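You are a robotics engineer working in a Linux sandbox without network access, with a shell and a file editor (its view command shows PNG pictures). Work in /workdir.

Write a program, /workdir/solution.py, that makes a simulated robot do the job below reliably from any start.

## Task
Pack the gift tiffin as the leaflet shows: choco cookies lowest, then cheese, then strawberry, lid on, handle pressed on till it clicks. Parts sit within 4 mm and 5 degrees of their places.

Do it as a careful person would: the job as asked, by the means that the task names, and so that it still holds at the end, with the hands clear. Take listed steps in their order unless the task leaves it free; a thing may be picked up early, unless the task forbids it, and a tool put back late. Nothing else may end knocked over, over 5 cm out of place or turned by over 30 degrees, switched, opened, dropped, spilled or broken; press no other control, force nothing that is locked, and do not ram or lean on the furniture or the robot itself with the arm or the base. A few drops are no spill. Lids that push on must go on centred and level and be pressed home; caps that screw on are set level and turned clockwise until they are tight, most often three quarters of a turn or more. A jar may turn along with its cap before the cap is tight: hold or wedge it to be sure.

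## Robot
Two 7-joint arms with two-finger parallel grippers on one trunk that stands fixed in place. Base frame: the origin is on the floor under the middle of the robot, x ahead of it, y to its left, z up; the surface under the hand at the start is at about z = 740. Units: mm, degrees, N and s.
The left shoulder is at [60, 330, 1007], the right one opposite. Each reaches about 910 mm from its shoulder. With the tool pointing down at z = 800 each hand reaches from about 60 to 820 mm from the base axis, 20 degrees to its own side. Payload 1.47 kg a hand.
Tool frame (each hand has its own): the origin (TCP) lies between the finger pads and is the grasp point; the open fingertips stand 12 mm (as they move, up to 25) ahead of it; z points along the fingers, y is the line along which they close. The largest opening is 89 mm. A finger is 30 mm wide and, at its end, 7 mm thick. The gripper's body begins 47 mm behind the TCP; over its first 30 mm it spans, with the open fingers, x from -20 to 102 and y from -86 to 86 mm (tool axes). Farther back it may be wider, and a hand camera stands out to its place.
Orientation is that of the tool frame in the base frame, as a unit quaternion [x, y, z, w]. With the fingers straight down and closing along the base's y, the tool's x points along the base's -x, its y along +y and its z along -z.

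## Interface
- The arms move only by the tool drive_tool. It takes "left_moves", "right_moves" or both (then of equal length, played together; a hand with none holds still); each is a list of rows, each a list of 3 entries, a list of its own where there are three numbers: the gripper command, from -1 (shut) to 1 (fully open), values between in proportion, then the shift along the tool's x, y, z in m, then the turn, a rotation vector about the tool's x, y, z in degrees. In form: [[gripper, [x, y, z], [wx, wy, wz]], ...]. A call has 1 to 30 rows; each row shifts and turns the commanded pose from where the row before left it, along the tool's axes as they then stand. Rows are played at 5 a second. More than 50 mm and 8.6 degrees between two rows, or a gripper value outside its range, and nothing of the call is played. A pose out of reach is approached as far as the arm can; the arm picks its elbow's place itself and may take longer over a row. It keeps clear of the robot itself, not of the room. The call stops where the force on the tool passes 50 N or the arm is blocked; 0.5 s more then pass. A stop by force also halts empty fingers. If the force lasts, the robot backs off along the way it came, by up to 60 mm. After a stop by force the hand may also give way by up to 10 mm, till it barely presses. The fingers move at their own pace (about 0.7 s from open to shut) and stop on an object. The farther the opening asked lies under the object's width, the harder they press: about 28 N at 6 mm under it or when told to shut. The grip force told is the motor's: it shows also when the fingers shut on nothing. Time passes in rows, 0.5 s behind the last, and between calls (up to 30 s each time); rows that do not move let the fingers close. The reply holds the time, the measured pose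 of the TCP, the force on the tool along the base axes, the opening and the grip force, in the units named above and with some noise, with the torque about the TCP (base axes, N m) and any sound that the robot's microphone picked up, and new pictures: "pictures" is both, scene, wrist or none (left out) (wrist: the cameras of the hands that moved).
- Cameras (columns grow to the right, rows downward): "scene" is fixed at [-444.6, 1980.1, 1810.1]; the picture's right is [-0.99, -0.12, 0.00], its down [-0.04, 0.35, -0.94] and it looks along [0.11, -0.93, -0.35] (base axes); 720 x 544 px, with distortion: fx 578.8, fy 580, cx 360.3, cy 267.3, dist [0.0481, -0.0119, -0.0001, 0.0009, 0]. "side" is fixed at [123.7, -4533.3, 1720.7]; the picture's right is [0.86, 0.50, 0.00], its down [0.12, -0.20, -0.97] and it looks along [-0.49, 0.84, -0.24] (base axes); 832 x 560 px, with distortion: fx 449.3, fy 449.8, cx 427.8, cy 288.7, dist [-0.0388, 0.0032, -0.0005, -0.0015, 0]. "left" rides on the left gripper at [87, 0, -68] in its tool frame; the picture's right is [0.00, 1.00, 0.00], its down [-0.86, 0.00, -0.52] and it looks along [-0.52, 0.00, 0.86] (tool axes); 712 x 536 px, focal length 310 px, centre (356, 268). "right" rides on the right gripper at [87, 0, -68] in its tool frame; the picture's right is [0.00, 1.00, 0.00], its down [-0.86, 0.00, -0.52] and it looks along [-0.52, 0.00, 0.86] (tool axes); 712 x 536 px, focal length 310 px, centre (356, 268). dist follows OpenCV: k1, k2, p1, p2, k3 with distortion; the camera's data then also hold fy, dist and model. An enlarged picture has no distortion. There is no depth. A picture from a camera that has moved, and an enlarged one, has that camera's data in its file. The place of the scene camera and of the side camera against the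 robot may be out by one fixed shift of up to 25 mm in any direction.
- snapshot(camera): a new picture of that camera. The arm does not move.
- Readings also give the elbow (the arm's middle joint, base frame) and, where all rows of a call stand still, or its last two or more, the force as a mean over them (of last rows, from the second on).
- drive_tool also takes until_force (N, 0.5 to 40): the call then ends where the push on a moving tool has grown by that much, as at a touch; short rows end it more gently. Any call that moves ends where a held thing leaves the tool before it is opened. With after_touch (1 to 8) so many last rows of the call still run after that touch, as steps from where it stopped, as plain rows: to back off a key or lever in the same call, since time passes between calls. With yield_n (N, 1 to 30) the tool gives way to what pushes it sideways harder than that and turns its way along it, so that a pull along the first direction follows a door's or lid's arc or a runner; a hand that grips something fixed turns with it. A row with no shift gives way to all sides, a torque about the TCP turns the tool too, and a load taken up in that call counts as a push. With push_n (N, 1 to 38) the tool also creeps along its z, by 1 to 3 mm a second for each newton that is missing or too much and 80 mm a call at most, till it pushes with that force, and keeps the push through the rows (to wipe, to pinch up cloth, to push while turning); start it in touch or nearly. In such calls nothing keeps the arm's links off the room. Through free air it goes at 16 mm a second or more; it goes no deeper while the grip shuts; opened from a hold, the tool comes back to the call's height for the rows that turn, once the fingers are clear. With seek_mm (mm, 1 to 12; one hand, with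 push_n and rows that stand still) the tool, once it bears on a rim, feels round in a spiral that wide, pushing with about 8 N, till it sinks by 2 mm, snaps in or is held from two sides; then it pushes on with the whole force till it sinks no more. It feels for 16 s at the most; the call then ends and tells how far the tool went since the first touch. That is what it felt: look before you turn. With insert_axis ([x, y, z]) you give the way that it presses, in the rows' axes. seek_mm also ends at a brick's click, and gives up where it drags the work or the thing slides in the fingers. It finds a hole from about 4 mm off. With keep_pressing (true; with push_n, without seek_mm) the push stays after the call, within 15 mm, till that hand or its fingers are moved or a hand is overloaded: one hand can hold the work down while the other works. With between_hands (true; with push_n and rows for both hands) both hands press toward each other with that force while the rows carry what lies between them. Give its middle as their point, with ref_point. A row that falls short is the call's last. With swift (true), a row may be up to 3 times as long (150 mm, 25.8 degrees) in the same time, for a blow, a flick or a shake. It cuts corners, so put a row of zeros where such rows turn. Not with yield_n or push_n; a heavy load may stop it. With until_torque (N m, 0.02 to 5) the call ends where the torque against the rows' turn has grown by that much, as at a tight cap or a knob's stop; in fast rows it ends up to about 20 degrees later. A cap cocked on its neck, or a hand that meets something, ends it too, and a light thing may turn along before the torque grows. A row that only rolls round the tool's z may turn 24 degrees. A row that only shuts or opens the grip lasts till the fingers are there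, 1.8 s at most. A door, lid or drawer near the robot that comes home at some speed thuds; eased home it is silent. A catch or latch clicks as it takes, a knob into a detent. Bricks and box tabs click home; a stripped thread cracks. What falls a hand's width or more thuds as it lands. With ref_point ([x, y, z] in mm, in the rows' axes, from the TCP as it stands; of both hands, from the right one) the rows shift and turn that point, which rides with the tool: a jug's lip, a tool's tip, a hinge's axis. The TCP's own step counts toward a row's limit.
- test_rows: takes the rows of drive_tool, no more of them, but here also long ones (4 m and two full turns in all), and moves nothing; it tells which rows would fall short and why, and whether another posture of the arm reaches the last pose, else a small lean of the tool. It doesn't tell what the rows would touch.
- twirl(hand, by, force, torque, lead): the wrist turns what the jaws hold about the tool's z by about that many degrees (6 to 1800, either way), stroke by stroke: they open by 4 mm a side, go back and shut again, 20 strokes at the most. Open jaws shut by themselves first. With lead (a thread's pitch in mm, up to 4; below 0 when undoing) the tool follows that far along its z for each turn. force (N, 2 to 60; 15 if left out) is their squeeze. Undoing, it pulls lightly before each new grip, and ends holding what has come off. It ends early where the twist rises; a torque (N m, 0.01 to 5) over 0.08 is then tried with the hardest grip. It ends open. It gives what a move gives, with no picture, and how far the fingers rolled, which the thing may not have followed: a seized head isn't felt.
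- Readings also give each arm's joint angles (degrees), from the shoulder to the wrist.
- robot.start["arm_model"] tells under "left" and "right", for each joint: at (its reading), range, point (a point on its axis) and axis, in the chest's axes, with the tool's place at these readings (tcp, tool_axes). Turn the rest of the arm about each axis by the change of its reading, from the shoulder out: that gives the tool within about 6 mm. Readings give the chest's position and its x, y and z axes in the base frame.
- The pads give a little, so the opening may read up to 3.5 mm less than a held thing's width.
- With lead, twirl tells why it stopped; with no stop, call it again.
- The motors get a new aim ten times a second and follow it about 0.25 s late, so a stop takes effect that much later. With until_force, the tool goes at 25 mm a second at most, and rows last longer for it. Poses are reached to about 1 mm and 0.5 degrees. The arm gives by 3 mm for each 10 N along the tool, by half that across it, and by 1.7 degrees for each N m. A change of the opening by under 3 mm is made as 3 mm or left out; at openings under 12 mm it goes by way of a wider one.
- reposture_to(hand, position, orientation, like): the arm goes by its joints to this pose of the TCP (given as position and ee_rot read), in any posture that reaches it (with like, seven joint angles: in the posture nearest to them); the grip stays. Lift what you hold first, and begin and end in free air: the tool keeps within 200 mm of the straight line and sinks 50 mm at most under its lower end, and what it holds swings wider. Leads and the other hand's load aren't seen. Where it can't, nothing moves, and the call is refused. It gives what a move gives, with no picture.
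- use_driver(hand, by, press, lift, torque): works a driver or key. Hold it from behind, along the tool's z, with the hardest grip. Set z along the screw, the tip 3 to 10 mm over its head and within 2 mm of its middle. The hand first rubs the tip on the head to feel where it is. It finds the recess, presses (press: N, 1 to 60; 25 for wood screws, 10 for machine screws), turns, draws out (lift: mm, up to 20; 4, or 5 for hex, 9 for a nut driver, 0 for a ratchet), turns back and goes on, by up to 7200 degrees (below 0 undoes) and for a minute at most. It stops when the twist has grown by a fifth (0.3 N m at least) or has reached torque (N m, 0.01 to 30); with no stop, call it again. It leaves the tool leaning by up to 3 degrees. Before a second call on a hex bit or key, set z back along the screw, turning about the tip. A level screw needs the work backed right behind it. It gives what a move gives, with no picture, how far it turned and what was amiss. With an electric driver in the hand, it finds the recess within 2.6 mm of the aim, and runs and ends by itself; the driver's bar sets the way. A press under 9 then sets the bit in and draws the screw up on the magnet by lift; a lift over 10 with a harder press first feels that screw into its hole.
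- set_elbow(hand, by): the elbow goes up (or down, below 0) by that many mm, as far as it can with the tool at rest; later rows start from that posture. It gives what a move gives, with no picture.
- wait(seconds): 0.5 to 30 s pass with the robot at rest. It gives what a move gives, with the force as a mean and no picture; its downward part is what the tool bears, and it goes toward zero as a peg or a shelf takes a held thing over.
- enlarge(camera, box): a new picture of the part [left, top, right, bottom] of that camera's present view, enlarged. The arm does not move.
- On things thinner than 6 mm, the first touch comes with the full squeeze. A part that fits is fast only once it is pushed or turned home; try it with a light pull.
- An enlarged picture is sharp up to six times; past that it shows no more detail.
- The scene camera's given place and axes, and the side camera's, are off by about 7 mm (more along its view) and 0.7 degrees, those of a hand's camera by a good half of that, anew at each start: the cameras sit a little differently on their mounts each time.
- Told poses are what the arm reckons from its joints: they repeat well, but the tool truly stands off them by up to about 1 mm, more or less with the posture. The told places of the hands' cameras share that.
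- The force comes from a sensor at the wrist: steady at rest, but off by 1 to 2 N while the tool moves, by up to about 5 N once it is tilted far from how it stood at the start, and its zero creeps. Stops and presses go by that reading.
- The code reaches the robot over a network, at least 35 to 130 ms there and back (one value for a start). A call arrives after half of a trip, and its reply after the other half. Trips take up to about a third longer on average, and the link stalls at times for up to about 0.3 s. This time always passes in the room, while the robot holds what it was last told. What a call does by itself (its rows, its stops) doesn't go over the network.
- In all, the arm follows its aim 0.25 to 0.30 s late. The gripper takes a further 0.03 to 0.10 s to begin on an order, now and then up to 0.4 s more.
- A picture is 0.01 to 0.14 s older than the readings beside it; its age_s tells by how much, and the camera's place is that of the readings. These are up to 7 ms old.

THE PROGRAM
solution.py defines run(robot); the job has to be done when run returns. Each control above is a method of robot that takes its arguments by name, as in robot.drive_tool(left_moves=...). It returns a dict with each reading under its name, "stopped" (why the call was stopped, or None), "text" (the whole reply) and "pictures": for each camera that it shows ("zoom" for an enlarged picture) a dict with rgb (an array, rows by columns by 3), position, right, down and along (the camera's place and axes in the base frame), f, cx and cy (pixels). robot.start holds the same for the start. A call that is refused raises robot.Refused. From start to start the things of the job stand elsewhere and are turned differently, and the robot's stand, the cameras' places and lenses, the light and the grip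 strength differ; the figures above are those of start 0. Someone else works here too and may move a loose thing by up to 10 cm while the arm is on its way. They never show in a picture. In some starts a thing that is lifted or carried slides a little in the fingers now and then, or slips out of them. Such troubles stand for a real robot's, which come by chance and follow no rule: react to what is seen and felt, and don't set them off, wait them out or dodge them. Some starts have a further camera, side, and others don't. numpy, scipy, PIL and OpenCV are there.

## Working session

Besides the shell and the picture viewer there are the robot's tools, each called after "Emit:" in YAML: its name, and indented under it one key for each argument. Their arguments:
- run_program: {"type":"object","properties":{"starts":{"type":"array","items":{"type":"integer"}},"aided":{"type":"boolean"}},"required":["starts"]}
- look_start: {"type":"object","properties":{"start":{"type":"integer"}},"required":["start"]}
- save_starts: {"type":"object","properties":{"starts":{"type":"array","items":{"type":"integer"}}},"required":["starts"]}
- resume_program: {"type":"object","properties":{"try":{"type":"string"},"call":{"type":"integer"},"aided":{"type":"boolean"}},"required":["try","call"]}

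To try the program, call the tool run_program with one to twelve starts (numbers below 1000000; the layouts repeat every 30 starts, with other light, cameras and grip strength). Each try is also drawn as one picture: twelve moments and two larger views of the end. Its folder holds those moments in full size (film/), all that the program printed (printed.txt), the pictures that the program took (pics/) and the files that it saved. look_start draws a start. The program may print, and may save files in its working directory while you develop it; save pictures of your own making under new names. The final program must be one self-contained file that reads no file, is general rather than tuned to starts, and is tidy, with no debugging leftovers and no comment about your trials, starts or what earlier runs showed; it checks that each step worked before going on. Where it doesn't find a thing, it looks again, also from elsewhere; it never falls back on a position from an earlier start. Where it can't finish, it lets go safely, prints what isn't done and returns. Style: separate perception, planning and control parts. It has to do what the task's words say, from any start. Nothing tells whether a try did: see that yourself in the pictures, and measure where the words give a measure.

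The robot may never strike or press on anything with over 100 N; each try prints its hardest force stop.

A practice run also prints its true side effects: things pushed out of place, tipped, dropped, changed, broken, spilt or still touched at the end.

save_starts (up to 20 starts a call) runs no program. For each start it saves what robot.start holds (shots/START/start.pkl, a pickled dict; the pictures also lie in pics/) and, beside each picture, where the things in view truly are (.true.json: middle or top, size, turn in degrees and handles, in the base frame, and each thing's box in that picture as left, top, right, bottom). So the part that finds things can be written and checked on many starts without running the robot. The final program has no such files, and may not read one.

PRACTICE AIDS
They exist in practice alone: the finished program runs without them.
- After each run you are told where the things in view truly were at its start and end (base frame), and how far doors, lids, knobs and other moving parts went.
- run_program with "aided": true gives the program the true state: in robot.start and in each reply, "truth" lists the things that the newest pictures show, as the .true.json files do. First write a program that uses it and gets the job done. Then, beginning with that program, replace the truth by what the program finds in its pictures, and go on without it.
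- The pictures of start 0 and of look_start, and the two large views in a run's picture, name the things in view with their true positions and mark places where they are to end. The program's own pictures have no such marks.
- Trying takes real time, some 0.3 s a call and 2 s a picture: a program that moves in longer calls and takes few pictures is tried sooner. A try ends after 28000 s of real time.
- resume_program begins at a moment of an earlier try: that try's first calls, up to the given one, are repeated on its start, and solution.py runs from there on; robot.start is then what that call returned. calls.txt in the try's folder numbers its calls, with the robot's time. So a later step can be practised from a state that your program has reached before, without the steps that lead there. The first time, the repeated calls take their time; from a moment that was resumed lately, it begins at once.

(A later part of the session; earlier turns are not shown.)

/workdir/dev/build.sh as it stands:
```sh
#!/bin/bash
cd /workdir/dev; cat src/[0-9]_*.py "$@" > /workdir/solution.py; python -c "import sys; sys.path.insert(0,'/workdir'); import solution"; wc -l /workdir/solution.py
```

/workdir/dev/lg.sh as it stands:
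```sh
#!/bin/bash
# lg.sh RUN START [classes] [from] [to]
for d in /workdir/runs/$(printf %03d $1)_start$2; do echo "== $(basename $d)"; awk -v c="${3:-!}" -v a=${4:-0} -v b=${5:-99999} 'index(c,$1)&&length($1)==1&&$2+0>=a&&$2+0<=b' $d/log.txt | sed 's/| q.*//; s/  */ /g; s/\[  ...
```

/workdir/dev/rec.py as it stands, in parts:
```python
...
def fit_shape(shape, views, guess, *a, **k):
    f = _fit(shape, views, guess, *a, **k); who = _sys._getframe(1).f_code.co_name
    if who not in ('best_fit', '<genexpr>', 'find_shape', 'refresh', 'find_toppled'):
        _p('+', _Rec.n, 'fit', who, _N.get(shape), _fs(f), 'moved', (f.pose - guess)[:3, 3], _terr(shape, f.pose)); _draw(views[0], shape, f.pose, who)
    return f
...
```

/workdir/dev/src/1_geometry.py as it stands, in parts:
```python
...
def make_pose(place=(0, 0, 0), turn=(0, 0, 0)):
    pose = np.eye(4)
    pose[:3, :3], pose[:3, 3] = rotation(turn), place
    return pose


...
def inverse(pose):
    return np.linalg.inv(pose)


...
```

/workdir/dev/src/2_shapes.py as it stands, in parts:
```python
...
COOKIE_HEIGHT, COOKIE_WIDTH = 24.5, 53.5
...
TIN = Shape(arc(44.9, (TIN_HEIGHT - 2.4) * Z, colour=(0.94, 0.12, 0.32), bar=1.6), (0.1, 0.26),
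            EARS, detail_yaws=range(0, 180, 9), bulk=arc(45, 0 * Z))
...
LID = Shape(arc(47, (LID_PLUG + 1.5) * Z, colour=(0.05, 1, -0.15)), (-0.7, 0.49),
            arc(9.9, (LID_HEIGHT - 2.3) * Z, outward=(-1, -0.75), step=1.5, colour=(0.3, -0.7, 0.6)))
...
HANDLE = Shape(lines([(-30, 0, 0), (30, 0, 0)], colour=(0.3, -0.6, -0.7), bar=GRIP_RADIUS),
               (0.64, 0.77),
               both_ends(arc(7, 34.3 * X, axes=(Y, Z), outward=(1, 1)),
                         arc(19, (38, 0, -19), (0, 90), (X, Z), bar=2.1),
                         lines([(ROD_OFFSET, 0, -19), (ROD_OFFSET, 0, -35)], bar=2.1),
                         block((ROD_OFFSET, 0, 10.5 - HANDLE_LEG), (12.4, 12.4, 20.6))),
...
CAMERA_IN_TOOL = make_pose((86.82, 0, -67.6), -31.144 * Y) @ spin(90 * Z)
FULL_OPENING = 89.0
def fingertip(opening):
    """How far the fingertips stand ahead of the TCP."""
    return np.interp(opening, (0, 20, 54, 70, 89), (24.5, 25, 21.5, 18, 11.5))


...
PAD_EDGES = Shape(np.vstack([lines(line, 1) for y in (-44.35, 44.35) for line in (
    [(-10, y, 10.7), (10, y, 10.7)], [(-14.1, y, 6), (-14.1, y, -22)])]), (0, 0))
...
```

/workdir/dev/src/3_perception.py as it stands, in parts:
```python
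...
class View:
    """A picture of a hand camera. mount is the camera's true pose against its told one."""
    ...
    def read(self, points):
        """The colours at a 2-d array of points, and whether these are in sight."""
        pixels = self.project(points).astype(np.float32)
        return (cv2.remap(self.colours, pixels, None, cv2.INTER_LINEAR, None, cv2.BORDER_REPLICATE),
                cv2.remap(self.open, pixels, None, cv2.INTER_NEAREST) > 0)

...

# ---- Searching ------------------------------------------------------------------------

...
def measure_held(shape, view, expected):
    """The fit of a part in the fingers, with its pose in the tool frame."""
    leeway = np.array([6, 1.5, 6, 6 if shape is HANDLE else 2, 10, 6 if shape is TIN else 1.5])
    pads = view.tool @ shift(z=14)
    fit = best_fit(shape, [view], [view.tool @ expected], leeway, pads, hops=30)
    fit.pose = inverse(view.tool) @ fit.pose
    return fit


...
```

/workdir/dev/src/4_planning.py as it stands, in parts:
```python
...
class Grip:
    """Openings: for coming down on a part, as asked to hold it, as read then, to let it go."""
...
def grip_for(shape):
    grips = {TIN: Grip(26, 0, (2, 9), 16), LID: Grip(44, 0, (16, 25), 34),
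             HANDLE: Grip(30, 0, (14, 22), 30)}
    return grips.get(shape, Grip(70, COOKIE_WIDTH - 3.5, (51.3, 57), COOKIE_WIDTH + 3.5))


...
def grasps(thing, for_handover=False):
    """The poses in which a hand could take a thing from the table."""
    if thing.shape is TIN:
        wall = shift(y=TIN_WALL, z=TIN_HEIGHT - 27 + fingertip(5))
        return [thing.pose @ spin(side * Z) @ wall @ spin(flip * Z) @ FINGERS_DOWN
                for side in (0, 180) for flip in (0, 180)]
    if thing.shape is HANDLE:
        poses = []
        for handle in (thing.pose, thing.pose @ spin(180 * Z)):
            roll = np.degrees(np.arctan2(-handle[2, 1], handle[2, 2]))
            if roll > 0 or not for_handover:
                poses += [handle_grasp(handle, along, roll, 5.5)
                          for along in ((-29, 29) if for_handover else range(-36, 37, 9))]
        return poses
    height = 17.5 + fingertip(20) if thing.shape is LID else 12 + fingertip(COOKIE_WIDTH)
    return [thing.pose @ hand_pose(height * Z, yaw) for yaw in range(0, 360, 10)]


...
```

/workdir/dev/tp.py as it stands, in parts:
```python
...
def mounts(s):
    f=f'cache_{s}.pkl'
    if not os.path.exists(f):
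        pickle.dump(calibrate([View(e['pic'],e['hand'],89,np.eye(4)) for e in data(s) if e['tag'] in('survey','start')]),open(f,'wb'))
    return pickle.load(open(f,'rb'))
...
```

```bash
cd /workdir/dev; cat src/6_job.py
```

```text
# ======================================================================================
# The job
# ======================================================================================

ATTEMPTS = 6


class Packer:
    def __init__(self, robot):
        self.rig, self.scene = Rig(robot), Scene()
        self.hand = self.part = self.held = None    # who holds what, and its pose in the tool

    # ---- Getting about and looking ----------------------------------------------------

    def load(self, hand):
        if hand != self.hand:
            return np.zeros((0, 3))
        return transform(self.held, self.part.shape.points)

    def route(self, hand, goal):
        """Waypoints to a goal: up, over everything on the table, and down."""
        start = self.rig.aim[hand]
        height = max(travel_height(pose, self.load(hand)) for pose in (start, goal))
        between = track(hand, start, goal, wrist_roll(hand, start), 30)[0]
        if any(clearance(at_height(pose, height - 45), FULL_OPENING, self.scene.leaflet) < 30
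               for pose in between[1:-1]):
            height += 70
        return [drawn_in(hand, at_height(pose, max(height, pose[2, 3]))) for pose in (start, goal)] + [goal]

    def travel(self, hand, goal):
        """Takes a hand to a pose in free air, after the other hand has made way."""
        idle = other_hand(hand)
        if distance(self.rig.aim[idle], PARKED[idle]) > 20:
            self.rig.glide({idle: self.route(idle, PARKED[idle])})
        self.rig.glide({hand: self.route(hand, goal)}, 30 if hand == self.hand else 45)
        self.rig.raise_elbow(hand)

    def hover(self, hand, pose):
        return drawn_in(hand, at_height(pose, travel_height(pose, self.load(hand))))

    def look(self, hand, at=None):
        view = self.rig.look(hand, at)
        if hand == self.hand:
            view.hide(transform(view.tool, self.load(hand)))
        return view

    def survey(self):
        """Calibrates the hand cameras and finds all things."""
        rig, scene, pictures = self.rig, self.scene, []
        rig.glide({hand: [at_height(pose, max(1080, pose[2, 3]))] for hand, pose in rig.aim.items()})
        for poses in SURVEY:
            rig.glide({hand: [pose] for hand, pose in poses.items()})
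            pictures += [(rig.robot.snapshot(camera=hand)['pictures'][hand], hand) for hand in HANDS]
        rig.mounts, spots = calibrate([View(*shot, FULL_OPENING, np.eye(4)) for shot in pictures])
        views = [View(picture, hand, FULL_OPENING, rig.mounts[hand]) for picture, hand in pictures]
        scene.leaflet = find_leaflet(spots)
        missing = [thing for thing in scene.on_table if not scene.locate(thing, views, anywhere=True)]
        for thing in missing:
            if thing is not scene.rest:
                self.hunt(thing)

    def hunt(self, thing, hand=None):
        """Looks for a thing from above its last place, then from all over the table."""
        stations = [(hand, thing.place)] if hand else []
        for hand, place in stations + LOOKOUTS:
            self.travel(hand, lookout(hand, place))
            view = self.look(hand)
            self.scene.refresh(view)
            if self.scene.locate(thing, [view], anywhere=True):
                return
        raise Trouble(f'the {thing.name} could not be found')

    # ---- Taking a part ----------------------------------------------------------------

    def holds(self, hand, shape):
        least, most = grip_for(shape).width
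        return least < self.rig.opening(hand) < most

    def check_load(self):
        """Measures how the part sits in the fingers, and gives the view of what lies beyond it."""
        if not self.holds(self.hand, self.part.shape):
            raise Trouble(f'the {self.part.name} left the fingers')
        view = self.rig.look(self.hand)
        fit = measure_held(self.part.shape, view, self.held)
        if fit.main < 0.35:
            raise Trouble(f'the {self.part.name} did not show in the fingers')
        self.held = fit.pose
        view.hide(transform(view.tool, self.load(self.hand)))
        return view

    def pick(self, hand, part, for_handover=False):
        """Takes a part off the table. False if it has been moved, so that plans must change."""
        rig, scene, grip = self.rig, self.scene, grip_for(part.shape)
        grasp = choose_grasp(hand, part, scene, for_handover)
        rig.asked[hand] = FULL_OPENING
        self.travel(hand, self.hover(hand, grasp))
        views, before = [self.look(hand)], part.pose
        scene.refresh(views[0])
        if not scene.follow(part, views):
            self.hunt(part, hand)
            return False
        planned, grasp = grasp, choose_grasp(hand, part, scene, for_handover)
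        if grasp is None or distance(part.pose, before) > 15:
            return False
        if distance(grasp, planned) > 15 or np.linalg.norm(turn_of(inverse(grasp) @ planned)) > 5:
            self.travel(hand, self.hover(hand, grasp))
        relation, before = inverse(part.pose) @ grasp, part.pose
        rig.asked[hand] = grip.ready
        if rig.feel(hand, grasp @ shift(z=-75), grasp @ shift(z=-45), step=10):
            raise Trouble(f'something was in the way of the {part.name}')
        if not scene.follow(part, [self.look(hand)]) or distance(part.pose @ relation, grasp) > 6:
            rig.glide({hand: [grasp @ shift(z=-75)]})
            return False
        grasp = part.pose @ relation
        if rig.feel(hand, grasp @ shift(z=-35), grasp, force=4, step=3):
            raise Trouble(f'the fingers did not get down around the {part.name}')
        rig.grip(hand, grip.hold)
        if not self.holds(hand, part.shape):
            raise Trouble(f'the fingers missed the {part.name}')
        self.hand, self.part, self.held = hand, part, inverse(relation)
        scene.on_table.remove(part)
        rig.glide({hand: [shift(z=70) @ grasp]}, 12)
        self.check_load()
        return True

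    def let_go(self, opening):
        """Opens the fingers and draws them up off the part."""
        hand, self.hand = self.hand, None
        self.part.pose = self.rig.pose(hand) @ self.held
        self.rig.grip(hand, opening)
        if self.rig.feel(hand, self.rig.aim[hand] @ shift(z=-40), force=6):
            raise Trouble(f'the fingers caught on leaving the {self.part.name}')

    def lay_down(self, taker):
        """Sets the held part on a free spot of the table."""
        hand, rig = self.hand, self.rig
        for _ in range(3):
            pose = choose_laydown(hand, self.part, self.held, self.scene, taker)
            if distance(self.hover(hand, pose), rig.aim[hand]) < 10:
                break
            self.travel(hand, self.hover(hand, pose))
            self.scene.refresh(self.check_load())
        self.travel(hand, self.hover(hand, pose))
        if rig.feel(hand, shift(z=70) @ pose, shift(z=8) @ pose, step=10):
            raise Trouble(f'the spot for the {self.part.name} was not free')
        rig.feel(hand, shift(z=-3) @ pose, force=2.5, step=1)
        self.scene.on_table.append(self.part)
        self.let_go(grip_for(self.part.shape).ready)

    def hand_over(self):
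        """Passes the handle from the right hand to the left, which then holds it upright."""
        rig, grip = self.rig, grip_for(HANDLE)
        rig.asked['left'] = 38
        self.travel('right', plan_handover(self.held)[0])
        standoff = plan_handover(self.held)[1] @ shift(z=-70)
        rig.glide({'left': [shift(y=120) @ standoff, standoff]})
        self.check_load()
        giver, taker = plan_handover(self.held)
        rig.glide({'right': [giver], 'left': [taker @ shift(z=-50)]})
        if rig.feel('left', taker, step=4):
            raise Trouble('the left hand did not get around the handle')
        rig.grip('left', grip.hold)
        if not self.holds('left', HANDLE):
            raise Trouble('the left hand missed the handle')
        self.hand, self.held = 'left', inverse(rig.pose('left')) @ rig.pose('right') @ self.held
        rig.grip('right', grip.release)
        rig.glide({'right': [giver @ shift(z=-90)]}, 15)
        rig.glide({'right': [shift(y=-120) @ rig.aim['right'], PARKED['right']]})
        rig.glide({'left': [hand_pose(HANDOVER + (0, 80, 20), 0)]}, 20)
        self.check_load()

    def fetch(self, part):
        """Gets a part into a hand that can bring it to its seat."""
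        scene, is_handle = self.scene, part.shape is HANDLE
        for _ in range(8):
            for hand in ['right'] if is_handle else HANDS:
                grasp = choose_grasp(hand, part, scene, is_handle)
                if grasp is not None and (is_handle or choose_seating(
                        hand, part, inverse(grasp) @ part.pose, scene) is not None):
                    if self.pick(hand, part, is_handle):
                        return
                    break
            else:
                taker = 'right' if is_handle else 'left'
                helpers = [hand for hand in (taker, other_hand(taker))
                           if choose_grasp(hand, part, scene) is not None]
                if not helpers:
                    raise Trouble(f'no hand can get at the {part.name}')
                if self.pick(helpers[0], part):
                    self.lay_down(taker)
        raise Trouble(f'the {part.name} could not be taken')

    # ---- Seating a part ---------------------------------------------------------------

    def line_up(self):
        """Brings the held part right above its seat, and gives the hand's pose at the seat."""
        hand, part, rig, scene = self.hand, self.part, self.rig, self.scene
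        carrier = scene.carrier
        for _ in range(5):
            pose = choose_seating(hand, part, self.held, scene)
            if pose is None:
                self.lay_down('left')
                raise Trouble(f'the {part.name} had to be taken anew')
            self.travel(hand, viewpoint(hand, pose, carrier, travel_height(pose, self.load(hand))))
            before = carrier.pose
            top = transform(carrier.pose, carrier.shape.main[:, PLACE] * (1.4, 1.4, 1))
            if not scene.follow(carrier, [self.look(hand, top)]):
                self.hunt(carrier, hand)
                continue
            if distance(before, carrier.pose) > 10:
                continue
            pose = nearest_turned(seatings(part, self.held, carrier), pose)
            above = at_height(pose, TABLE + ROD_TOP + 15 - (self.load(hand) @ pose[2, :3]).min())
            rig.glide({hand: [self.hover(hand, pose), above]}, 15)
            fit = fit_shape(carrier.shape, [self.check_load()], carrier.pose)
            if fit.in_sight < 0.15 or (fit.main > 0.4 and distance(fit.pose, carrier.pose) < 3):
                return nearest_turned(seatings(part, self.held, carrier), pose)
        raise Trouble('the carrier could not be lined up with')

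    def lower(self, pose, stages, slack):
        """Goes down to a seat in stages of (height above it, step); it must be met within slack."""
        hand, rig = self.hand, self.rig
        rig.glide({hand: [at_height(pose, rig.aim[hand][2, 3] - 3)]}, 5)
        for height, step in stages:
            if rig.feel(hand, shift(z=height) @ pose, force=4, step=step):
                break
        gap = rig.pose(hand)[2, 3] - pose[2, 3]
        if gap > slack:
            raise Trouble(f'the {self.part.name} stopped {gap:.0f} mm above the seat')

    def seat(self):
        hand, part, rig, carrier = self.hand, self.part, self.rig, self.scene.carrier
        pose = self.line_up()
        home = seat_of(part, carrier)
        if part.shape is TIN:
            tips = TABLE + ROD_TOP - home[2, 3] - EAR_TOP
            self.lower(pose, [(tips + 14, 5), (tips - 2, 1.5), (8, 5), (-6, 1)], 3)
            carrier.shape, carrier.pose, carrier.level = TIN, home, home[2, 3]
        elif part.shape is LID:
            self.lower(pose, [(12, 5), (-4, 1)], LID_PLUG + 2)
            rig.press(hand, 36)
            rig.glide({hand: [rig.pose(hand)]}, 3)
            carrier.shape = LIDDED_TIN
        elif part.shape is HANDLE:
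            clicks = rig.clicks
            self.lower(pose, [(SOCKET_DEPTH + 4, 3), (-4, 1)], 7)
            rig.press(hand, 18, until_click=True)
            rig.glide({hand: [rig.pose(hand)]}, 3)
        else:
            self.lower(pose, [(8, 5), (-4, 0.8)], 3)
        self.let_go(grip_for(part.shape).release)
        if part.shape is HANDLE and rig.clicks == clicks:
            top = hand_pose(home[:3, 3] + (GRIP_RADIUS + fingertip(0)) * Z, yaw_and_lean(pose)[0])
            rig.grip(hand, 0)
            rig.feel(hand, shift(z=8) @ top, shift(z=-3) @ top, step=1)
            rig.press(hand, 42, until_click=True)
            rig.glide({hand: [shift(z=30) @ top]}, 5)
        rig.glide({hand: [at_height(rig.aim[hand], max(rig.aim[hand][2, 3], 950))]}, 20)

    def install(self, part):
        self.fetch(part)
        if part.shape is HANDLE:
            self.hand_over()
        self.seat()

    def pack(self):
        scene = self.scene
        self.survey()
        for part in [*itertools.chain(*zip(scene.tins, scene.cookies)), scene.lid, scene.handle]:
            self.install(part)
        self.rig.glide({hand: [at_height(self.rig.aim[hand], 1080), PARKED[hand]] for hand in HANDS})


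def run(robot):
    Packer(robot).pack()
```

```bash
cd /workdir; ls; ls runs; ls start0/pics; cat dev/common.py; cat dev/tile.py; cat dev/tpad.py
```

```text
dev
pics
runs
shots
solution.py
start0
002_start1
004_start0
005_start0
006_start0
007_start28
008_start30
008_start31
008_start32
008_start33
008_start34
008_start35
008_start36
008_start37
008_start38
008_start39
008_start40
008_start41
009_start31
009_start33
010_start33
000_left.json
000_left.png
000_right.json
000_right.png
000_scene.json
000_scene.png
000_side.json
000_side.png
import json,pickle,numpy as np
def truth(s):
    T={}
    for c in ['scene','left','right','side']:
        try: d=json.load(open(f'/workdir/shots/{s}/pics/000_{c}.true.json'))
        except Exception: continue
        for t in d['things']:
            T[(t['name'],tuple(t['centre']))]=t
    return list(T.values())
def start(s): return pickle.load(open(f'/workdir/shots/{s}/start.pkl','rb'))
def proj(p,X):
    X=np.asarray(X,float)-np.asarray(p['position'])
    z=X@np.asarray(p['along'])
    return np.stack([p['cx']+p['f']*(X@np.asarray(p['right']))/z,p['cy']+p['f']*(X@np.asarray(p['down']))/z],-1)
import glob,cv2
np.set_printoptions(suppress=True,precision=2,linewidth=170)
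def data(s,run='*'): return pickle.load(open(sorted(glob.glob(f'/workdir/runs/{run}_start{s}/data.pkl'))[-1],'rb'))
def sheet(ims,cols,scale=1.0,out='/workdir/dev/a.png'):
    ims=[cv2.resize(i if i.ndim==3 else cv2.cvtColor(i,cv2.COLOR_GRAY2RGB),None,fx=scale,fy=scale,interpolation=cv2.INTER_AREA if scale<1 else cv2.INTER_CUBIC) for i in ims]
    H=max(i.shape[0] for i in ims); W=max(i.shape[1] for i in ims)
    ims=[cv2.copyMakeBorder(i,0,H-i.shape[0],0,W-i.shape[1],0) for i in ims]
    while len(ims)%cols: ims.append(np.zeros_like(ims[0]))
    cv2.imwrite(out,np.vstack([np.hstack(ims[i:i+cols]) for i in range(0,len(ims),cols)])[...,::-1])
import sys,pickle,cv2,numpy as np
# usage: tile.py out cols scale files...
out,cols,scale=sys.argv[1],int(sys.argv[2]),float(sys.argv[3])
ims=[]
for f in sys.argv[4:]:
    rot=f.endswith('@'); f=f.rstrip('@')
    if f.endswith('.pkl'):
        d=pickle.load(open(f,'rb')); im=list(d['pictures'].values())[0]['rgb'][...,::-1].copy()
    else: im=cv2.imread(f)
    if rot: im=im[::-1,::-1].copy()
    im=cv2.resize(im,None,fx=scale,fy=scale,interpolation=cv2.INTER_AREA if scale<1 else cv2.INTER_CUBIC)
    cv2.putText(im,'/'.join(f.split('/')[-3:])[-40:],(3,15),0,0.45,(0,0,255),1)
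    ims.append(im)
H=max(i.shape[0] for i in ims); W=max(i.shape[1] for i in ims)
ims=[cv2.copyMakeBorder(i,0,H-i.shape[0],0,W-i.shape[1],0) for i in ims]
while len(ims)%cols: ims.append(np.zeros_like(ims[0]))
cv2.imwrite(out,np.vstack([np.hstack(ims[i:i+cols]) for i in range(0,len(ims),cols)]))
from tp import *
A=[]
for s in range(30,42):
    D=data(s); M,_=mounts(s)
    for h in M:
        V=[View(e['pic'],h,89,M[h]) for e in D if e['tag']=='survey' and e['hand']==h]
        r=[]
        for v in V:
            v.open[:]=1
            f=fit_shape(PAD_EDGES,[v],v.tool,np.array([.5,.5,.5,.05,.05,.05]),v.tool,2); r.append(np.r_[(inverse(v.tool)@f.pose)[:3,3],f.main])
        print(s,h,np.median(r,0),np.std(r,0)); A.append(np.median(r,0))
print(np.mean(A,0),np.std(A,0))
```

View /workdir/start0/pics/000_left.png

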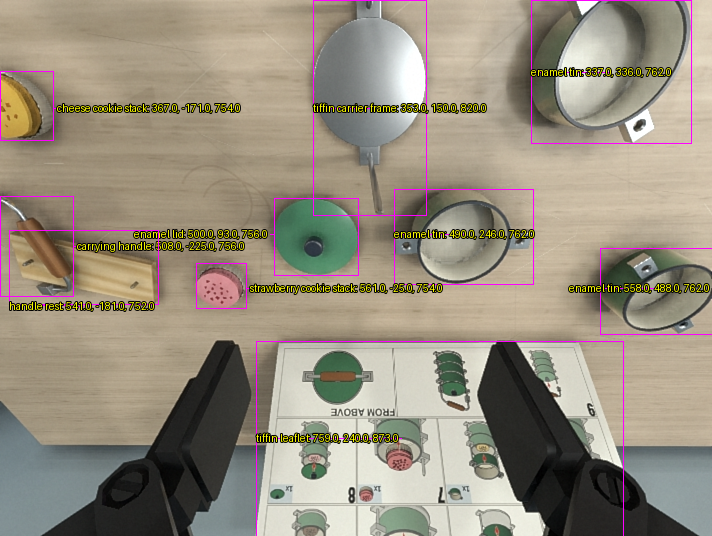

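```bash
cd /workdir/dev; python - <<'E'
import re
def sub(f,a,b):
    s=open(f).read(); assert s.count(a)==1,(f,a,s.count(a)); open(f,'w').write(s.replace(a,b))
sub('src/4_planning.py',"Grip(70, COOKIE_WIDTH - 3.5, (51.3, 57), COOKIE_WIDTH + 3.5)","Grip(70, COOKIE_WIDTH - 3.5, (50.8, 57), COOKIE_WIDTH + 1.3)")
sub('src/4_planning.py',"else 12 + fingertip(COOKIE_WIDTH)","else 7 + fingertip(COOKIE_WIDTH)")
sub('src/3_perception.py',"""    leeway = np.array([6, 1.5, 6, 6 if shape is HANDLE else 2, 10, 6 if shape is TIN else 1.5])
""","""    leeway = np.array({TIN: (6, 1.5, 6, 2, 10, 6), LID: (6, 1.5, 6, 2, 10, 1),
                       HANDLE: (6, 1.5, 6, 6, 10, 1.5)}.get(shape, (6, 1, 5, 1, 2, 1)))
""")
sub('src/3_perception.py',"""# ---- Searching ---""","""def trim_mount(mount, views):
    \"\"\"Shifts a camera's mount so that the open finger pads show where they are.\"\"\"
    offsets = []
    for view in views:
        view.open[:] = 1
        fit = fit_shape(PAD_EDGES, [view], view.tool, np.repeat((0.5, 0.05), 3), view.tool, 2)
        offsets.append((inverse(view.tool) @ fit.pose)[:3, 3])
    return make_pose(-np.median(offsets, axis=0) @ CAMERA_IN_TOOL[:3, :3]) @ mount


# ---- Searching ---""")
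sub('src/6_job.py',"""        views = [View(picture, hand, FULL_OPENING, rig.mounts[hand]) for picture, hand in pictures]
""","""        for hand, mount in rig.mounts.items():
            rig.mounts[hand] = trim_mount(mount, [View(*shot, FULL_OPENING, mount)
                                                  for shot in pictures if shot[1] == hand])
        views = [View(picture, hand, FULL_OPENING, rig.mounts[hand]) for picture, hand in pictures]
""")
sub('rec.py',"'refresh', 'find_toppled')","'refresh', 'find_toppled', 'trim_mount')")
E
./build.sh rec.py
```

```text
1317 /workdir/solution.py
```

Emit:
run_program:
  starts: [30,31,32,33]
  aided: true

```text
start 30: the program ran to its end; ended at 365 s after 158 calls; force stops 0; side effects: tiffin lid is still touched; picture: runs/011_start30/film.png
truly, at the start (base frame, mm): tiffin carrier frame middle [353.0, 150.0, 820.0], turned -178.0 degrees; enamel tin middle [490.0, 246.0, 762.0], turned 93.0 degrees; choco cookie stack middle [374.0, -258.0, 754.0], turned -168.0 degrees; enamel tin middle [558.0, 488.0, 762.0], turned 46.0 degrees; cheese cookie stack middle [367.0, -171.0, 754.0], turned 161.0 degrees; enamel tin middle [337.0, 336.0, 762.0], turned 41.0 degrees; strawberry cookie stack middle [561.0, -25.0, 754.0], turned -60.0 degrees; enamel lid middle [500.0, 93.0, 756.0], turned -177.0 degrees; carrying handle middle [508.0, -225.0, 756.0], turned -173.0 degrees; handle rest middle [541.0, -181.0, 752.0], turned -106.0 degrees; tiffin leaflet middle [759.0, 240.0, 873.0], turned -90.0 degrees
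truly, at the end (base frame, mm): tiffin carrier frame middle [356.0, 151.0, 820.0], turned -179.0 degrees; enamel tin middle [357.0, 151.0, 809.0], turned -179.0 degrees; choco cookie stack middle [355.0, 150.0, 766.0], turned -116.0 degrees; enamel tin middle [357.0, 150.0, 851.0], turned 1.0 degrees; cheese cookie stack middle [357.0, 152.0, 808.0], turned 177.0 degrees; enamel tin middle [356.0, 151.0, 767.0], turned 1.0 degrees; strawberry cookie stack middle [355.0, 150.0, 850.0], turned -30.0 degrees; enamel lid middle [359.0, 149.0, 884.0], turned -177.0 degrees; carrying handle middle [508.0, -225.0, 756.0], turned -173.0 degrees; handle rest middle [541.0, -181.0, 752.0], turned -106.0 degrees; tiffin leaflet middle [759.0, 240.0, 873.0], turned -90.0 degrees
  ~~~~~~~~~^^^^^^^^^^^^^^^^^^^^^^^^^^^^^^^^^^^^
  File "solution.py", line 892, in play
    raise Trouble(stopped or 'an arm fell short of its goal')
<run_path>.Trouble: an arm fell short of its goal

cpu 35

start 31: the program ran to its end; ended at 66 s after 26 calls; force stops 0; side effects: none; picture: runs/011_start31/film.png
truly, at the start (base frame, mm): tiffin carrier frame middle [436.0, 354.0, 820.0], turned 24.0 degrees; enamel tin middle [288.0, 139.0, 762.0], turned 45.0 degrees; choco cookie stack middle [545.0, 97.0, 754.0], turned 30.0 degrees; enamel tin middle [430.0, 544.0, 762.0], turned -64.0 degrees; cheese cookie stack middle [390.0, -72.0, 754.0], turned 65.0 degrees; enamel tin middle [247.0, 486.0, 762.0], turned -146.0 degrees; strawberry cookie stack middle [580.0, -80.0, 754.0], turned -25.0 degrees; enamel lid middle [441.0, 82.0, 756.0], turned 87.0 degrees; carrying handle middle [255.0, -120.0, 748.0], turned 40.0 degrees; handle rest middle [470.0, -100.0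, 752.0], turned -90.0 degrees; tiffin leaflet middle [731.0, 280.0, 873.0], turned -86.0 degrees
truly, at the end (base frame, mm): tiffin carrier frame middle [436.0, 354.0, 820.0], turned 24.0 degrees; enamel tin middle [316.0, 102.0, 762.0], turned 40.0 degrees; choco cookie stack middle [545.0, 97.0, 754.0], turned 30.0 degrees; enamel tin middle [430.0, 544.0, 762.0], turned -64.0 degrees; cheese cookie stack middle [390.0, -72.0, 754.0], turned 65.0 degrees; enamel tin middle [247.0, 486.0, 762.0], turned -146.0 degrees; strawberry cookie stack middle [580.0, -80.0, 754.0], turned -25.0 degrees; enamel lid middle [441.0, 82.0, 756.0], turned 87.0 degrees; carrying handle middle [255.0, -120.0, 748.0], turned 40.0 degrees; handle rest middle [470.0, -100.0, 752.0], turned -90.0 degrees
e 892, in play
    raise Trouble(stopped or 'an arm fell short of its goal')
<run_path>.Trouble: stopped in row 5 (left hand): the held thing left the tool; the commanded pose is now the measured one

cpu 25

start 32: the program ran to its end; ended at 298 s after 121 calls; force stops 0; side effects: none; picture: runs/011_start32/film.png
truly, at the start (base frame, mm): tiffin carrier frame middle [330.0, 136.0, 820.0], turned 144.0 degrees; enamel tin middle [288.0, 320.0, 762.0], turned -57.0 degrees; choco cookie stack middle [331.0, -155.0, 754.0], turned 14.0 degrees; enamel tin middle [545.0, 323.0, 762.0], turned 85.0 degrees; cheese cookie stack middle [269.0, -250.0, 754.0], turned -39.0 degrees; enamel tin middle [554.0, 469.0, 762.0], turned 9.0 degrees; strawberry cookie stack middle [254.0, -51.0, 754.0], turned -65.0 degrees; enamel lid middle [362.0, -49.0, 756.0], turned 76.0 degrees; carrying handle middle [472.0, -314.0, 756.0], turned 10.0 degrees; handle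 rest middle [484.0, -220.0, 752.0], turned -76.0 degrees; tiffin leaflet middle [657.0, 11.0, 873.0], turned -91.0 degrees
truly, at the end (base frame, mm): tiffin carrier frame middle [333.0, 135.0, 820.0], turned 143.0 degrees; enamel tin middle [333.0, 134.0, 851.0], turned -37.0 degrees; choco cookie stack middle [333.0, 133.0, 766.0], turned 21.0 degrees; enamel tin middle [333.0, 134.0, 809.0], turned -37.0 degrees; cheese cookie stack middle [334.0, 133.0, 808.0], turned 30.0 degrees; enamel tin middle [333.0, 134.0, 767.0], turned -37.0 degrees; strawberry cookie stack middle [237.0, 17.0, 754.0], turned -64.0 degrees; enamel lid middle [362.0, -49.0, 756.0], turned 76.0 degrees; carrying handle middle [472.0, -314.0, 756.0], turned 10.0 degrees; handle rest middle [484.0, -220.0, 752.0], turned -76.0 degrees; tiffin leaflet middle [657.0, 11.0, 873.0], turned -91.0 degrees
 1305, in g
    return f(self, *a, **k)
  File "solution.py", line 1072, in pick
    raise Trouble(f'the fingers missed the {part.name}')
<run_path>.Trouble: the fingers missed the strawberry cookies

cpu 31

start 33: the program ran to its end; ended at 106 s after 43 calls; force stops 0; side effects: none; picture: runs/011_start33/film.png
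truly, at the start (base frame, mm): tiffin carrier frame middle [463.0, 148.0, 820.0], turned -90.0 degrees; enamel tin middle [301.0, 222.0, 762.0], turned 104.0 degrees; choco cookie stack middle [290.0, 17.0, 754.0], turned -56.0 degrees; enamel tin middle [327.0, 412.0, 762.0], turned -4.0 degrees; cheese cookie stack middle [362.0, -146.0, 754.0], turned -114.0 degrees; enamel tin middle [512.0, 503.0, 762.0], turned 46.0 degrees; strawberry cookie stack middle [236.0, -117.0, 754.0], turned -38.0 degrees; enamel lid middle [503.0, -29.0, 756.0], turned 40.0 degrees; carrying handle middle [575.0, -215.0, 748.0], turned -112.0 degrees; handle rest middle [470.0, -200.0, 752.0], turned -90.0 degrees; tiffin leaflet middle [726.0, 121.0, 873.0], turned -82.0 degrees
truly, at the end (base frame, mm): tiffin carrier frame middle [463.0, 148.0, 821.0], turned -90.0 degrees; enamel tin middle [301.0, 222.0, 762.0], turned 104.0 degrees; choco cookie stack middle [267.0, 76.0, 754.0], turned -56.0 degrees; enamel tin middle [464.0, 148.0, 767.0], turned -90.0 degrees; cheese cookie stack middle [362.0, -146.0, 754.0], turned -114.0 degrees; enamel tin middle [512.0, 503.0, 762.0], turned 46.0 degrees; strawberry cookie stack middle [236.0, -117.0, 754.0], turned -38.0 degrees; enamel lid middle [503.0, -29.0, 756.0], turned 40.0 degrees; carrying handle middle [575.0, -215.0, 748.0], turned -112.0 degrees; handle rest middle [470.0, -200.0, 752.0], turned -90.0 degrees; tiffin leaflet middle [726.0, 121.0, 873.0], turned -82.0 degrees
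 line 1305, in g
    return f(self, *a, **k)
  File "solution.py", line 1072, in pick
    raise Trouble(f'the fingers missed the {part.name}')
<run_path>.Trouble: the fingers missed the choco cookies

cpu 24
```

```bash
cd /workdir/dev; ./lg.sh 11 30 '!>+' | head -150
```

```text
== 011_start30
> 16 pick left tin False
+ 19 fit follow enamel tin 0.96 0.80 vis 1.00 hue 0.13 moved [0.1 0.2 -0.1] ERR [0.4 -0.5 0.3] yaw 0.8 tilt 0.0/0
+ 21 fit follow enamel tin 0.92 0.88 vis 0.88 hue 0.13 moved [-0.4 0.2 0.] ERR [-0. -0.3 0.3] yaw 0.8 tilt 0.0/0
+ 25 held enamel tin 0.88 0.93 vis 0.65 hue 0.13 slid [0.3 0.7 0.2] [0.3 -0.3 0.1] ERR [-0.1 -0.2 0.3] yaw 0.7 tilt 0.0/0
> 25 seat
+ 27 fit follow frame 0.87 0.88 vis 1.00 hue 0.14 moved [-0.5 0.1 -0.2] ERR [0.7 -1.2 0.4] yaw -0.4 tilt 0.1/0
! 29 held enamel tin 0.62 0.97 vis 0.64 hue 0.07 slid [-1.4 2. 2.9] [-0.7 0.3 -0.6] ERR [-0.5 -2.3 -2.2] yaw 1.1 tilt 0.4/0
+ 29 fit line_up frame 0.76 0.93 vis 0.75 hue 0.14 moved [0.4 0. 0.] ERR [1.1 -1.1 0.4] yaw -0.1 tilt 0.1/0
+ 34 t87 drive l n16 [353.8 195. 788.4] e [0.2 1.1 4.6] 0.2 F [-0.5 -0.1 0.7] w 5.1 26.6 TOUCH 
> 37 pick left choco cookies False
+ 39 fit follow choco 0.73 0.90 vis 0.68 hue 0.11 moved [-2.3 -0.1 -0.] ERR [-0.8 -0.9 -0.1] yaw 0.0 tilt 0.0/0
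+ 41 fit follow choco 0.81 0.92 vis 0.63 hue 0.09 moved [0.1 -0. -0.1] ERR [-0.7 -1. -0.2] yaw 0.0 tilt 0.0/0
+ 45 held choco 0.95 0.96 vis 0.38 hue 0.03 slid [0.7 0. 0.6] [-0.4 0.2 0.2] ERR [-0.6 -1.1 -1.5] yaw 0.0 tilt 0.7/0
> 45 seat
+ 47 fit follow enamel tin 0.96 0.86 vis 1.00 hue 0.13 moved [1.3 2.5 0.] ERR [0.1 -0.8 -0.5] yaw -0.1 tilt 0.0/0
+ 49 held choco 0.90 0.93 vis 0.38 hue 0.03 slid [0.1 -0.1 -0.2] [-0.6 0.1 1.7] ERR [0.5 -0.3 -0.5] yaw 0.0 tilt 0.6/1
+ 49 fit line_up enamel tin 0.95 0.85 vis 1.00 hue 0.14 moved [-0.2 -0.1 -0.] ERR [-0.1 -0.9 -0.5] yaw 0.1 tilt 0.0/0
+ 53 t134 drive l n17 [353.2 151.1 780.9] e [-1. -0.2 4.4] 0.2 F [0.1 -0.6 0.7] w 53.4 8.0 TOUCH 
> 56 pick left tin False
+ 58 fit follow enamel tin 0.81 0.83 vis 1.00 hue 0.14 moved [-1. 0.2 -0.1] ERR [-1. -0.3 0.7] yaw -0.1 tilt 0.0/0
+ 60 fit follow enamel tin 0.95 0.94 vis 0.87 hue 0.15 moved [0.4 0.3 -0.4] ERR [-0.6 -0. 0.3] yaw -0.1 tilt 0.0/0
+ 64 held enamel tin 0.92 0.91 vis 0.62 hue 0.15 slid [-1.3 -1. -0.6] [-0.5 -0.3 0.8] ERR [-0. 0.2 -0.5] yaw 0.1 tilt 0.0/0
> 64 seat
+ 66 fit follow enamel tin 0.98 0.88 vis 1.00 hue 0.12 moved [-0.2 -0.9 -0.1] ERR [-0.2 -0.7 -0.6] yaw 0.2 tilt 0.0/0
+ 68 held enamel tin 0.87 0.95 vis 0.62 hue 0.14 slid [-0.3 -0.3 0.4] [0.1 -0.1 0.] ERR [-0.8 0.3 -0.4] yaw 0.1 tilt 0.0/1
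+ 68 fit line_up enamel tin 0.86 0.91 vis 0.64 hue 0.12 moved [-0.3 -0.2 -0.] ERR [-0.5 -1. -0.7] yaw 0.5 tilt 0.0/0
+ 73 t179 drive l n16 [358.3 107.2 829.5] e [1. 0.9 7.] 0.1 F [0. 0. 0.6] w 5.1 26.8 TOUCH 
> 76 pick left cheese cookies False
+ 78 fit follow cheese 0.84 0.87 vis 0.67 hue 0.17 moved [-2.9 -0.3 -0.] ERR [-0.1 -1.6 -0.1] yaw 0.0 tilt 0.0/0
+ 80 fit follow cheese 0.05 0.10 vis 0.62 hue 1.06 moved [-0.5 -0.2 0.] ERR [-84.6 -52.9 -0.1] yaw 0.0 tilt 0.0/0
! 80 locate cheese cookies True follow [450.3 -122. 739.9] moved 98 ERR [-0.7 -2. -0.1] yaw 0.0 tilt 0.0/0
> 81 pick left cheese cookies False
+ 83 fit follow cheese 0.89 0.81 vis 0.67 hue 0.17 moved [0.9 -0.4 0.] ERR [0.2 -2.4 -0.1] yaw 0.0 tilt 0.0/0
+ 85 fit follow cheese 0.81 0.94 vis 0.63 hue 0.17 moved [0.3 1. -0.1] ERR [0.5 -1.5 -0.1] yaw 0.0 tilt 0.0/0
! 89 held cheese 0.91 0.91 vis 0.41 hue 0.14 slid [-3. -0.2 3.5] [-0.8 -2. 2.4] ERR [-1.2 0.7 -2.1] yaw 0.0 tilt 2.1/0
> 89 seat
+ 91 fit follow enamel tin 0.95 0.86 vis 1.00 hue 0.13 moved [1.7 0.4 0.] ERR [0.5 -0.4 -0.5] yaw 0.3 tilt 0.0/0
+ 93 held cheese 0.94 0.94 vis 0.40 hue 0.12 slid [2.1 0.2 -2.4] [0.3 2.1 2.9] ERR [1.4 -1. -0.1] yaw 0.0 tilt 1.9/2
+ 93 fit line_up enamel tin 0.90 0.89 vis 0.76 hue 0.13 moved [-0.4 -0.5 -0.] ERR [0.2 -0.9 -0.5] yaw 0.4 tilt 0.0/0
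+ 96 t234 drive l n17 [357.9 150.2 823.9] e [0.9 0.2 4.7] 0.1 F [-0.1 -0.2 0.9] w 53.0 6.3 TOUCH 
> 99 pick left tin False
+ 101 fit follow enamel tin 0.95 0.80 vis 1.00 hue 0.13 moved [-0.1 -0.2 -0.1] ERR [1. -0.7 0.4] yaw 0.5 tilt 0.0/0
+ 103 fit follow enamel tin 0.95 0.85 vis 0.88 hue 0.13 moved [-0.4 -0.3 0.1] ERR [0.6 -1. 0.4] yaw 0.6 tilt 0.0/0
+ 107 held enamel tin 0.87 0.91 vis 0.63 hue 0.13 slid [-0.3 0.7 -0.8] [0.4 -0.4 -0.4] ERR [0.4 -0.3 -0.2] yaw 0.1 tilt 0.5/0
> 107 seat
+ 109 fit follow enamel tin 0.98 0.89 vis 1.00 hue 0.14 moved [0.3 -0.4 -0.2] ERR [0.8 -0.7 -0.7] yaw 0.3 tilt 0.0/0
+ 111 held enamel tin 0.63 0.96 vis 0.63 hue 0.08 slid [-0.6 0.8 1.6] [-0.1 0.6 -0.3] ERR [0.1 -1.4 -1.5] yaw 0.5 tilt 0.9/1
+ 111 fit line_up enamel tin 0.85 0.87 vis 0.49 hue 0.16 moved [-0.4 -0.2 -0.] ERR [0.4 -0.9 -0.7] yaw 0.6 tilt 0.0/0
+ 116 t280 drive l n16 [356.7 194.5 871.2] e [-0.1 -0.1 5.8] 0.3 F [0.4 -0.2 0.8] w 5.1 26.8 TOUCH 
> 119 pick left strawberry cookies False
+ 121 fit follow strawberry 0.95 0.86 vis 0.65 hue 0.15 moved [-2.1 0.3 -0.] ERR [-0.5 -2.1 -0.1] yaw 0.0 tilt 0.0/0
+ 123 fit follow strawberry 0.82 0.95 vis 0.62 hue 0.14 moved [0.5 0.1 -0.1] ERR [-0. -2. -0.2] yaw 0.0 tilt 0.0/0
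+ 127 held strawberry 0.97 0.97 vis 0.37 hue 0.12 slid [-0.6 0.1 1.2] [-0. -0.7 2.] ERR [0.3 -1.5 -0.2] yaw 0.0 tilt 0.0/0
> 127 seat
+ 129 fit follow enamel tin 0.97 0.91 vis 1.00 hue 0.13 moved [0.4 0. -0.] ERR [0.2 -0.7 -0.5] yaw 0.6 tilt 0.0/0
+ 131 held strawberry 0.94 0.96 vis 0.38 hue 0.08 slid [1.2 0.1 -1.2] [-1.2 1.4 1.4] ERR [1.6 -1.6 0.4] yaw 0.0 tilt 1.7/0
+ 131 fit line_up enamel tin 0.88 0.89 vis 0.68 hue 0.13 moved [-0.7 0.2 -0.] ERR [-0.5 -0.5 -0.6] yaw 0.7 tilt 0.0/0
+ 134 t320 drive l n17 [356.5 150.3 865.9] e [-0.1 -0. 5.9] 0.4 F [0.2 -0.3 0.5] w 52.6 5.9 TOUCH 
> 137 pick left lid False
+ 139 fit follow lid 0.95 0.96 vis 1.00 hue 0.12 moved [-0.8 -0.5 -0.1] ERR [0.7 -1.6 0.3] yaw 0.0 tilt 0.0/0
+ 141 fit follow lid 0.98 0.99 vis 0.95 hue 0.11 moved [-0.4 0.3 -0.2] ERR [0.3 -1.3 0.2] yaw 0.0 tilt 0.0/0
+ 145 held lid 0.97 0.97 vis 0.78 hue 0.21 slid [-0.2 0. 0.3] [-0.2 -1.2 1.6] ERR [-0.1 -0.7 -0.6] yaw 0.0 tilt 0.8/0
> 145 seat
+ 147 fit follow enamel tin 0.98 0.91 vis 1.00 hue 0.12 moved [-0.6 -0.1 -0.2] ERR [-0.5 -0.8 -0.8] yaw 0.5 tilt 0.0/0
+ 149 held lid 0.94 0.98 vis 0.78 hue 0.12 slid [-0. -0.2 -0.2] [-0.5 -0.3 0.7] ERR [0.2 0.1 -0.2] yaw 0.0 tilt 0.0/1
+ 149 fit line_up enamel tin 0.80 0.84 vis 0.36 hue 0.17 moved [0.1 0.7 -0.] ERR [-0.4 -0.1 -0.8] yaw 0.1 tilt 0.0/0
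+ 152 t358 drive l n18 [357.4 149.4 910.4] e [1.1 -0.6 4.7] 0.1 F [0.4 0. 0.6] w 20.7 27.9 TOUCH 
! 158 TROUBLE an arm fell short of its goal
! Traceback (most recent call last):
```

```bash
cd /workdir/dev; ./lg.sh 11 31 '!>+.' 16; ./lg.sh 11 32 '!>+.' 111;  ./lg.sh 11 33 '!>+.' 35; ./lg.sh 11 30 '!>+.' 148
```

```text
== 011_start31
. 16 locate carrier True survey [434.9 353. 740.1] ERR [-1.1 -1.1 0.6] yaw 0.0 tilt 0.1/0
. 16 locate tin True survey [288.2 139.2 740.9] ERR [0.2 0.2 1.4] yaw 0.1 tilt 0.0/0
. 16 locate tin True survey [429.6 542.6 739.9] ERR [-0.4 -1.4 0.4] yaw 0.5 tilt 0.0/0
. 16 locate tin True survey [246.2 485.1 739.8] ERR [-0.8 -0.9 0.3] yaw 0.1 tilt 0.0/0
. 16 locate choco cookies True survey [545.5 97.3 740.1] ERR [0.5 0.3 0.1] yaw 0.0 tilt 0.0/0
. 16 locate cheese cookies True survey [390.5 -71.1 740.1] ERR [0.5 0.9 0.1] yaw 0.0 tilt 0.0/0
. 16 locate strawberry cookies True survey [579.9 -79.5 740.] ERR [-0.1 0.5 0.] yaw 0.0 tilt 0.0/0
. 16 locate lid True survey [441.7 83. 740.3] ERR [0.7 1. 0.8] yaw 0.0 tilt 0.0/0
. 16 locate handle True survey [271.4 -138.2 751.] ERR [0.9 0.6 1.5] yaw -0.5 tilt 86.5/88
. 16 locate handle rest True survey [470.2 -98.9 740.2] ERR [0.2 1.1 2.2] yaw -0.1 tilt 0.0/0
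> 16 pick left tin False
. 17 t46 drive r n15 [380. -559.8 1100.2] e [0. 0.2 0.2] 0.3 F [-0.1 0. 0.3] w 88.7 0.2 
. 18 t49 drive l n11 [258.3 169.4 984.9] e [0.4 0.1 -0.1] 0.1 F [0. 0.1 0.1] w 88.7 0.1 
+ 19 fit follow enamel tin 0.94 0.77 vis 1.00 hue 0.04 moved [-0.7 -0. -0.1] ERR [-0.5 0.2 1.3] yaw -0.0 tilt 0.0/0
. 20 t56 drive l n19 [257.4 169.8 829.5] e [0.1 0.4 1.1] 0.2 F [-0.1 -0.1 0.1] w 26.0 0.0 
+ 21 fit follow enamel tin 0.87 0.89 vis 0.87 hue 0.05 moved [-0.9 -0.7 -0.2] ERR [-1.4 -0.6 1.] yaw 0.3 tilt 0.0/0
. 22 t61 drive l n18 [256.8 168.6 783.9] e [0.5 0.1 0.7] 0.2 F [0. -0.1 0.] w 26.0 0.0 
. 23 t62 drive l n2 [256.7 168.7 783.7] e [0.4 0.2 0.5] 0.2 F [-0.1 -0.2 0.1] w 5.3 26.4 
. 24 t64 drive l n8 [256.7 168.8 853.5] e [0.4 0.3 0.3] 0.2 F [0. -0.1 -0.7] w 5.3 26.7 
+ 25 held enamel tin 0.80 0.93 vis 0.63 hue 0.04 slid [-0. 0.4 -0.2] [0.4 -0.1 0.2] ERR [-1.9 -0.2 1.2] yaw -0.1 tilt 0.0/0
> 25 seat
! 26 t66 drive l n15 [257.3 168.3 981.2] e [-130.2 -163.3 -3.8] 20.9 F [-0.1 0. 0.1] w 0.0 22.5 stopped in row 5 (left hand): the held thing left the tool; the commanded pose is now the measured one h
! 26 TROUBLE stopped in row 5 (left hand): the held thing left the tool; the commanded pose is now the measured one
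== 011_start32
. 111 t273 drive l n7 [358.1 169.4 877.] e [-1. -0.1 -1.] 0.4 F [-0.8 1.2 -1.3] w 5.3 27.0 
+ 112 t276 drive l n16 [358.4 169.2 871.9] e [-0.7 -0.3 7.9] 0.3 F [-0.5 0.2 0.4] w 5.3 26.2 TOUCH 
. 113 t277 drive l n2 [358.4 169.2 871.9] e [0. 0. 0.] 0.0 F [-0.2 0.1 0.4] w 16.1 0.1 
. 114 t280 drive l n11 [358.7 169.6 911.6] e [0.3 0.2 -0.3] 0.0 F [-0.2 -0.1 0.2] w 16.1 0.1 
. 115 t281 drive l n4 [358.2 169.8 949.9] e [-0.2 0.4 -0.1] 0.0 F [0. 0. 0.] w 16.1 0.1 
> 115 pick left strawberry cookies False
. 116 t284 drive l n10 [254.4 -51.4 984.6] e [0.1 0.6 -0.4] 0.3 F [0.1 0. 0.3] w 88.8 0.1 
+ 117 fit follow strawberry 0.94 0.77 vis 0.68 hue 0.02 moved [0.2 0.7 0.] ERR [0.5 -0.3 0.] yaw 0.0 tilt 0.0/0
. 118 t292 drive l n21 [255.1 -52. 813.9] e [0.6 -0.7 0.3] 0.3 F [0.2 -0.1 0.1] w 69.6 0.0 
+ 119 fit follow strawberry 0.93 0.95 vis 0.63 hue 0.02 moved [-0.9 -0. -0.] ERR [-0.5 -0.4 0.] yaw 0.0 tilt 0.0/0
. 120 t296 drive l n18 [254.5 -51.8 768.7] e [1. -0.4 0.1] 0.3 F [0. -0.1 0.3] w 69.6 0.0 
. 121 t298 drive l n2 [254.5 -51.8 768.8] e [1. -0.4 0.2] 0.3 F [0.1 -0.2 0.4] w 49.7 0.0 
! 121 TROUBLE the fingers missed the strawberry cookies
== 011_start33
. 35 t85 drive l n2 [420.1 148.9 787.5] e [0. 0. -0.1] 0.0 F [-0.1 0.1 0.3] w 16.0 0.0 
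. 36 t87 drive l n10 [419.8 149.4 827.2] e [-0.1 0.2 -0.4] 0.0 F [0. -0.2 0.] w 16.0 0.2 
. 37 t90 drive l n9 [420.6 150.6 950.2] e [0.7 1.4 0.2] 0.5 F [-0.1 0. -0.1] w 16.0 0.1 
> 37 pick left choco cookies False
. 38 t92 drive l n9 [290.9 17.6 985.3] e [1. 1. 0.3] 0.3 F [-0.2 -0.1 -0.1] w 88.7 0.0 
+ 39 fit follow choco 0.79 0.79 vis 0.68 hue 0.12 moved [0.4 0.8 -0.] ERR [0.3 0.4 -0.1] yaw 0.0 tilt 0.0/0
. 40 t100 drive l n20 [290.5 16.9 814.8] e [0.2 -0.5 1.4] 0.3 F [0. -0.3 0.] w 69.7 0.1 
+ 41 fit follow choco 0.75 0.88 vis 0.63 hue 0.12 moved [-0.8 -0.5 -0.1] ERR [-0.4 -0.1 -0.3] yaw 0.0 tilt 0.0/0
. 42 t105 drive l n18 [289.9 16.3 769.9] e [0.3 -0.6 1.6] 0.3 F [0. -0.3 0.4] w 69.7 0.1 
. 43 t106 drive l n2 [289.9 16.3 769.9] e [0.3 -0.6 1.6] 0.3 F [0. -0.3 0.] w 49.7 0.0 
! 43 TROUBLE the fingers missed the choco cookies
== 011_start30
. 148 t350 drive l n11 [356.2 149.9 951.9] e [-0.3 -0.4 0.6] 0.2 F [0.5 -0.3 -0.3] w 20.7 27.7 
+ 149 held lid 0.94 0.98 vis 0.78 hue 0.12 slid [-0. -0.2 -0.2] [-0.5 -0.3 0.7] ERR [0.2 0.1 -0.2] yaw 0.0 tilt 0.0/1
+ 149 fit line_up enamel tin 0.80 0.84 vis 0.36 hue 0.17 moved [0.1 0.7 -0.] ERR [-0.4 -0.1 -0.8] yaw 0.1 tilt 0.0/0
. 150 t352 drive l n3 [356.2 149.9 948.8] e [-0.1 -0.1 0.3] 0.0 F [0.5 -0.6 -0.2] w 20.7 27.7 
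. 151 t354 drive l n8 [356.9 150.1 922.] e [0.6 0.1 0.3] 0.0 F [0.5 -0.2 -0.5] w 20.7 28.2 
+ 152 t358 drive l n18 [357.4 149.4 910.4] e [1.1 -0.6 4.7] 0.1 F [0.4 0. 0.6] w 20.7 27.9 TOUCH 
. 153 t359 drive l n3 [357.9 149. 910.3] e [0.5 -0.4 2.9] 0.1 F [-1.2 1.1 6.7] w 20.7 27.5 
. 154 t360 drive l n3 [357.9 149.1 910.2] e [0.5 -0.3 5.8] 0.3 F [-1.8 1. 12.] w 20.7 28.3 
. 155 t361 drive l n3 [357.9 148.8 910.1] e [0.5 -0.6 8.7] 0.4 F [-4.1 2.2 18.3] w 20.7 28.0 
. 156 t362 drive l n3 [358.4 148.6 908.9] e [1. -0.8 10.5] 0.4 F [-4.9 2.7 20.1] w 20.7 28.0 
. 157 t363 drive l n3 [359.1 148.4 907.2] e [1.7 -1. 11.8] 0.5 F [-5.4 2.5 23.6] w 20.7 27.9 
. 158 t365 drive l n3 [359.3 148.3 907.1] e [1.9 -1.1 14.7] 0.5 F [-8.1 3.9 30.6] w 20.7 27.8 
! 158 TROUBLE an arm fell short of its goal
```

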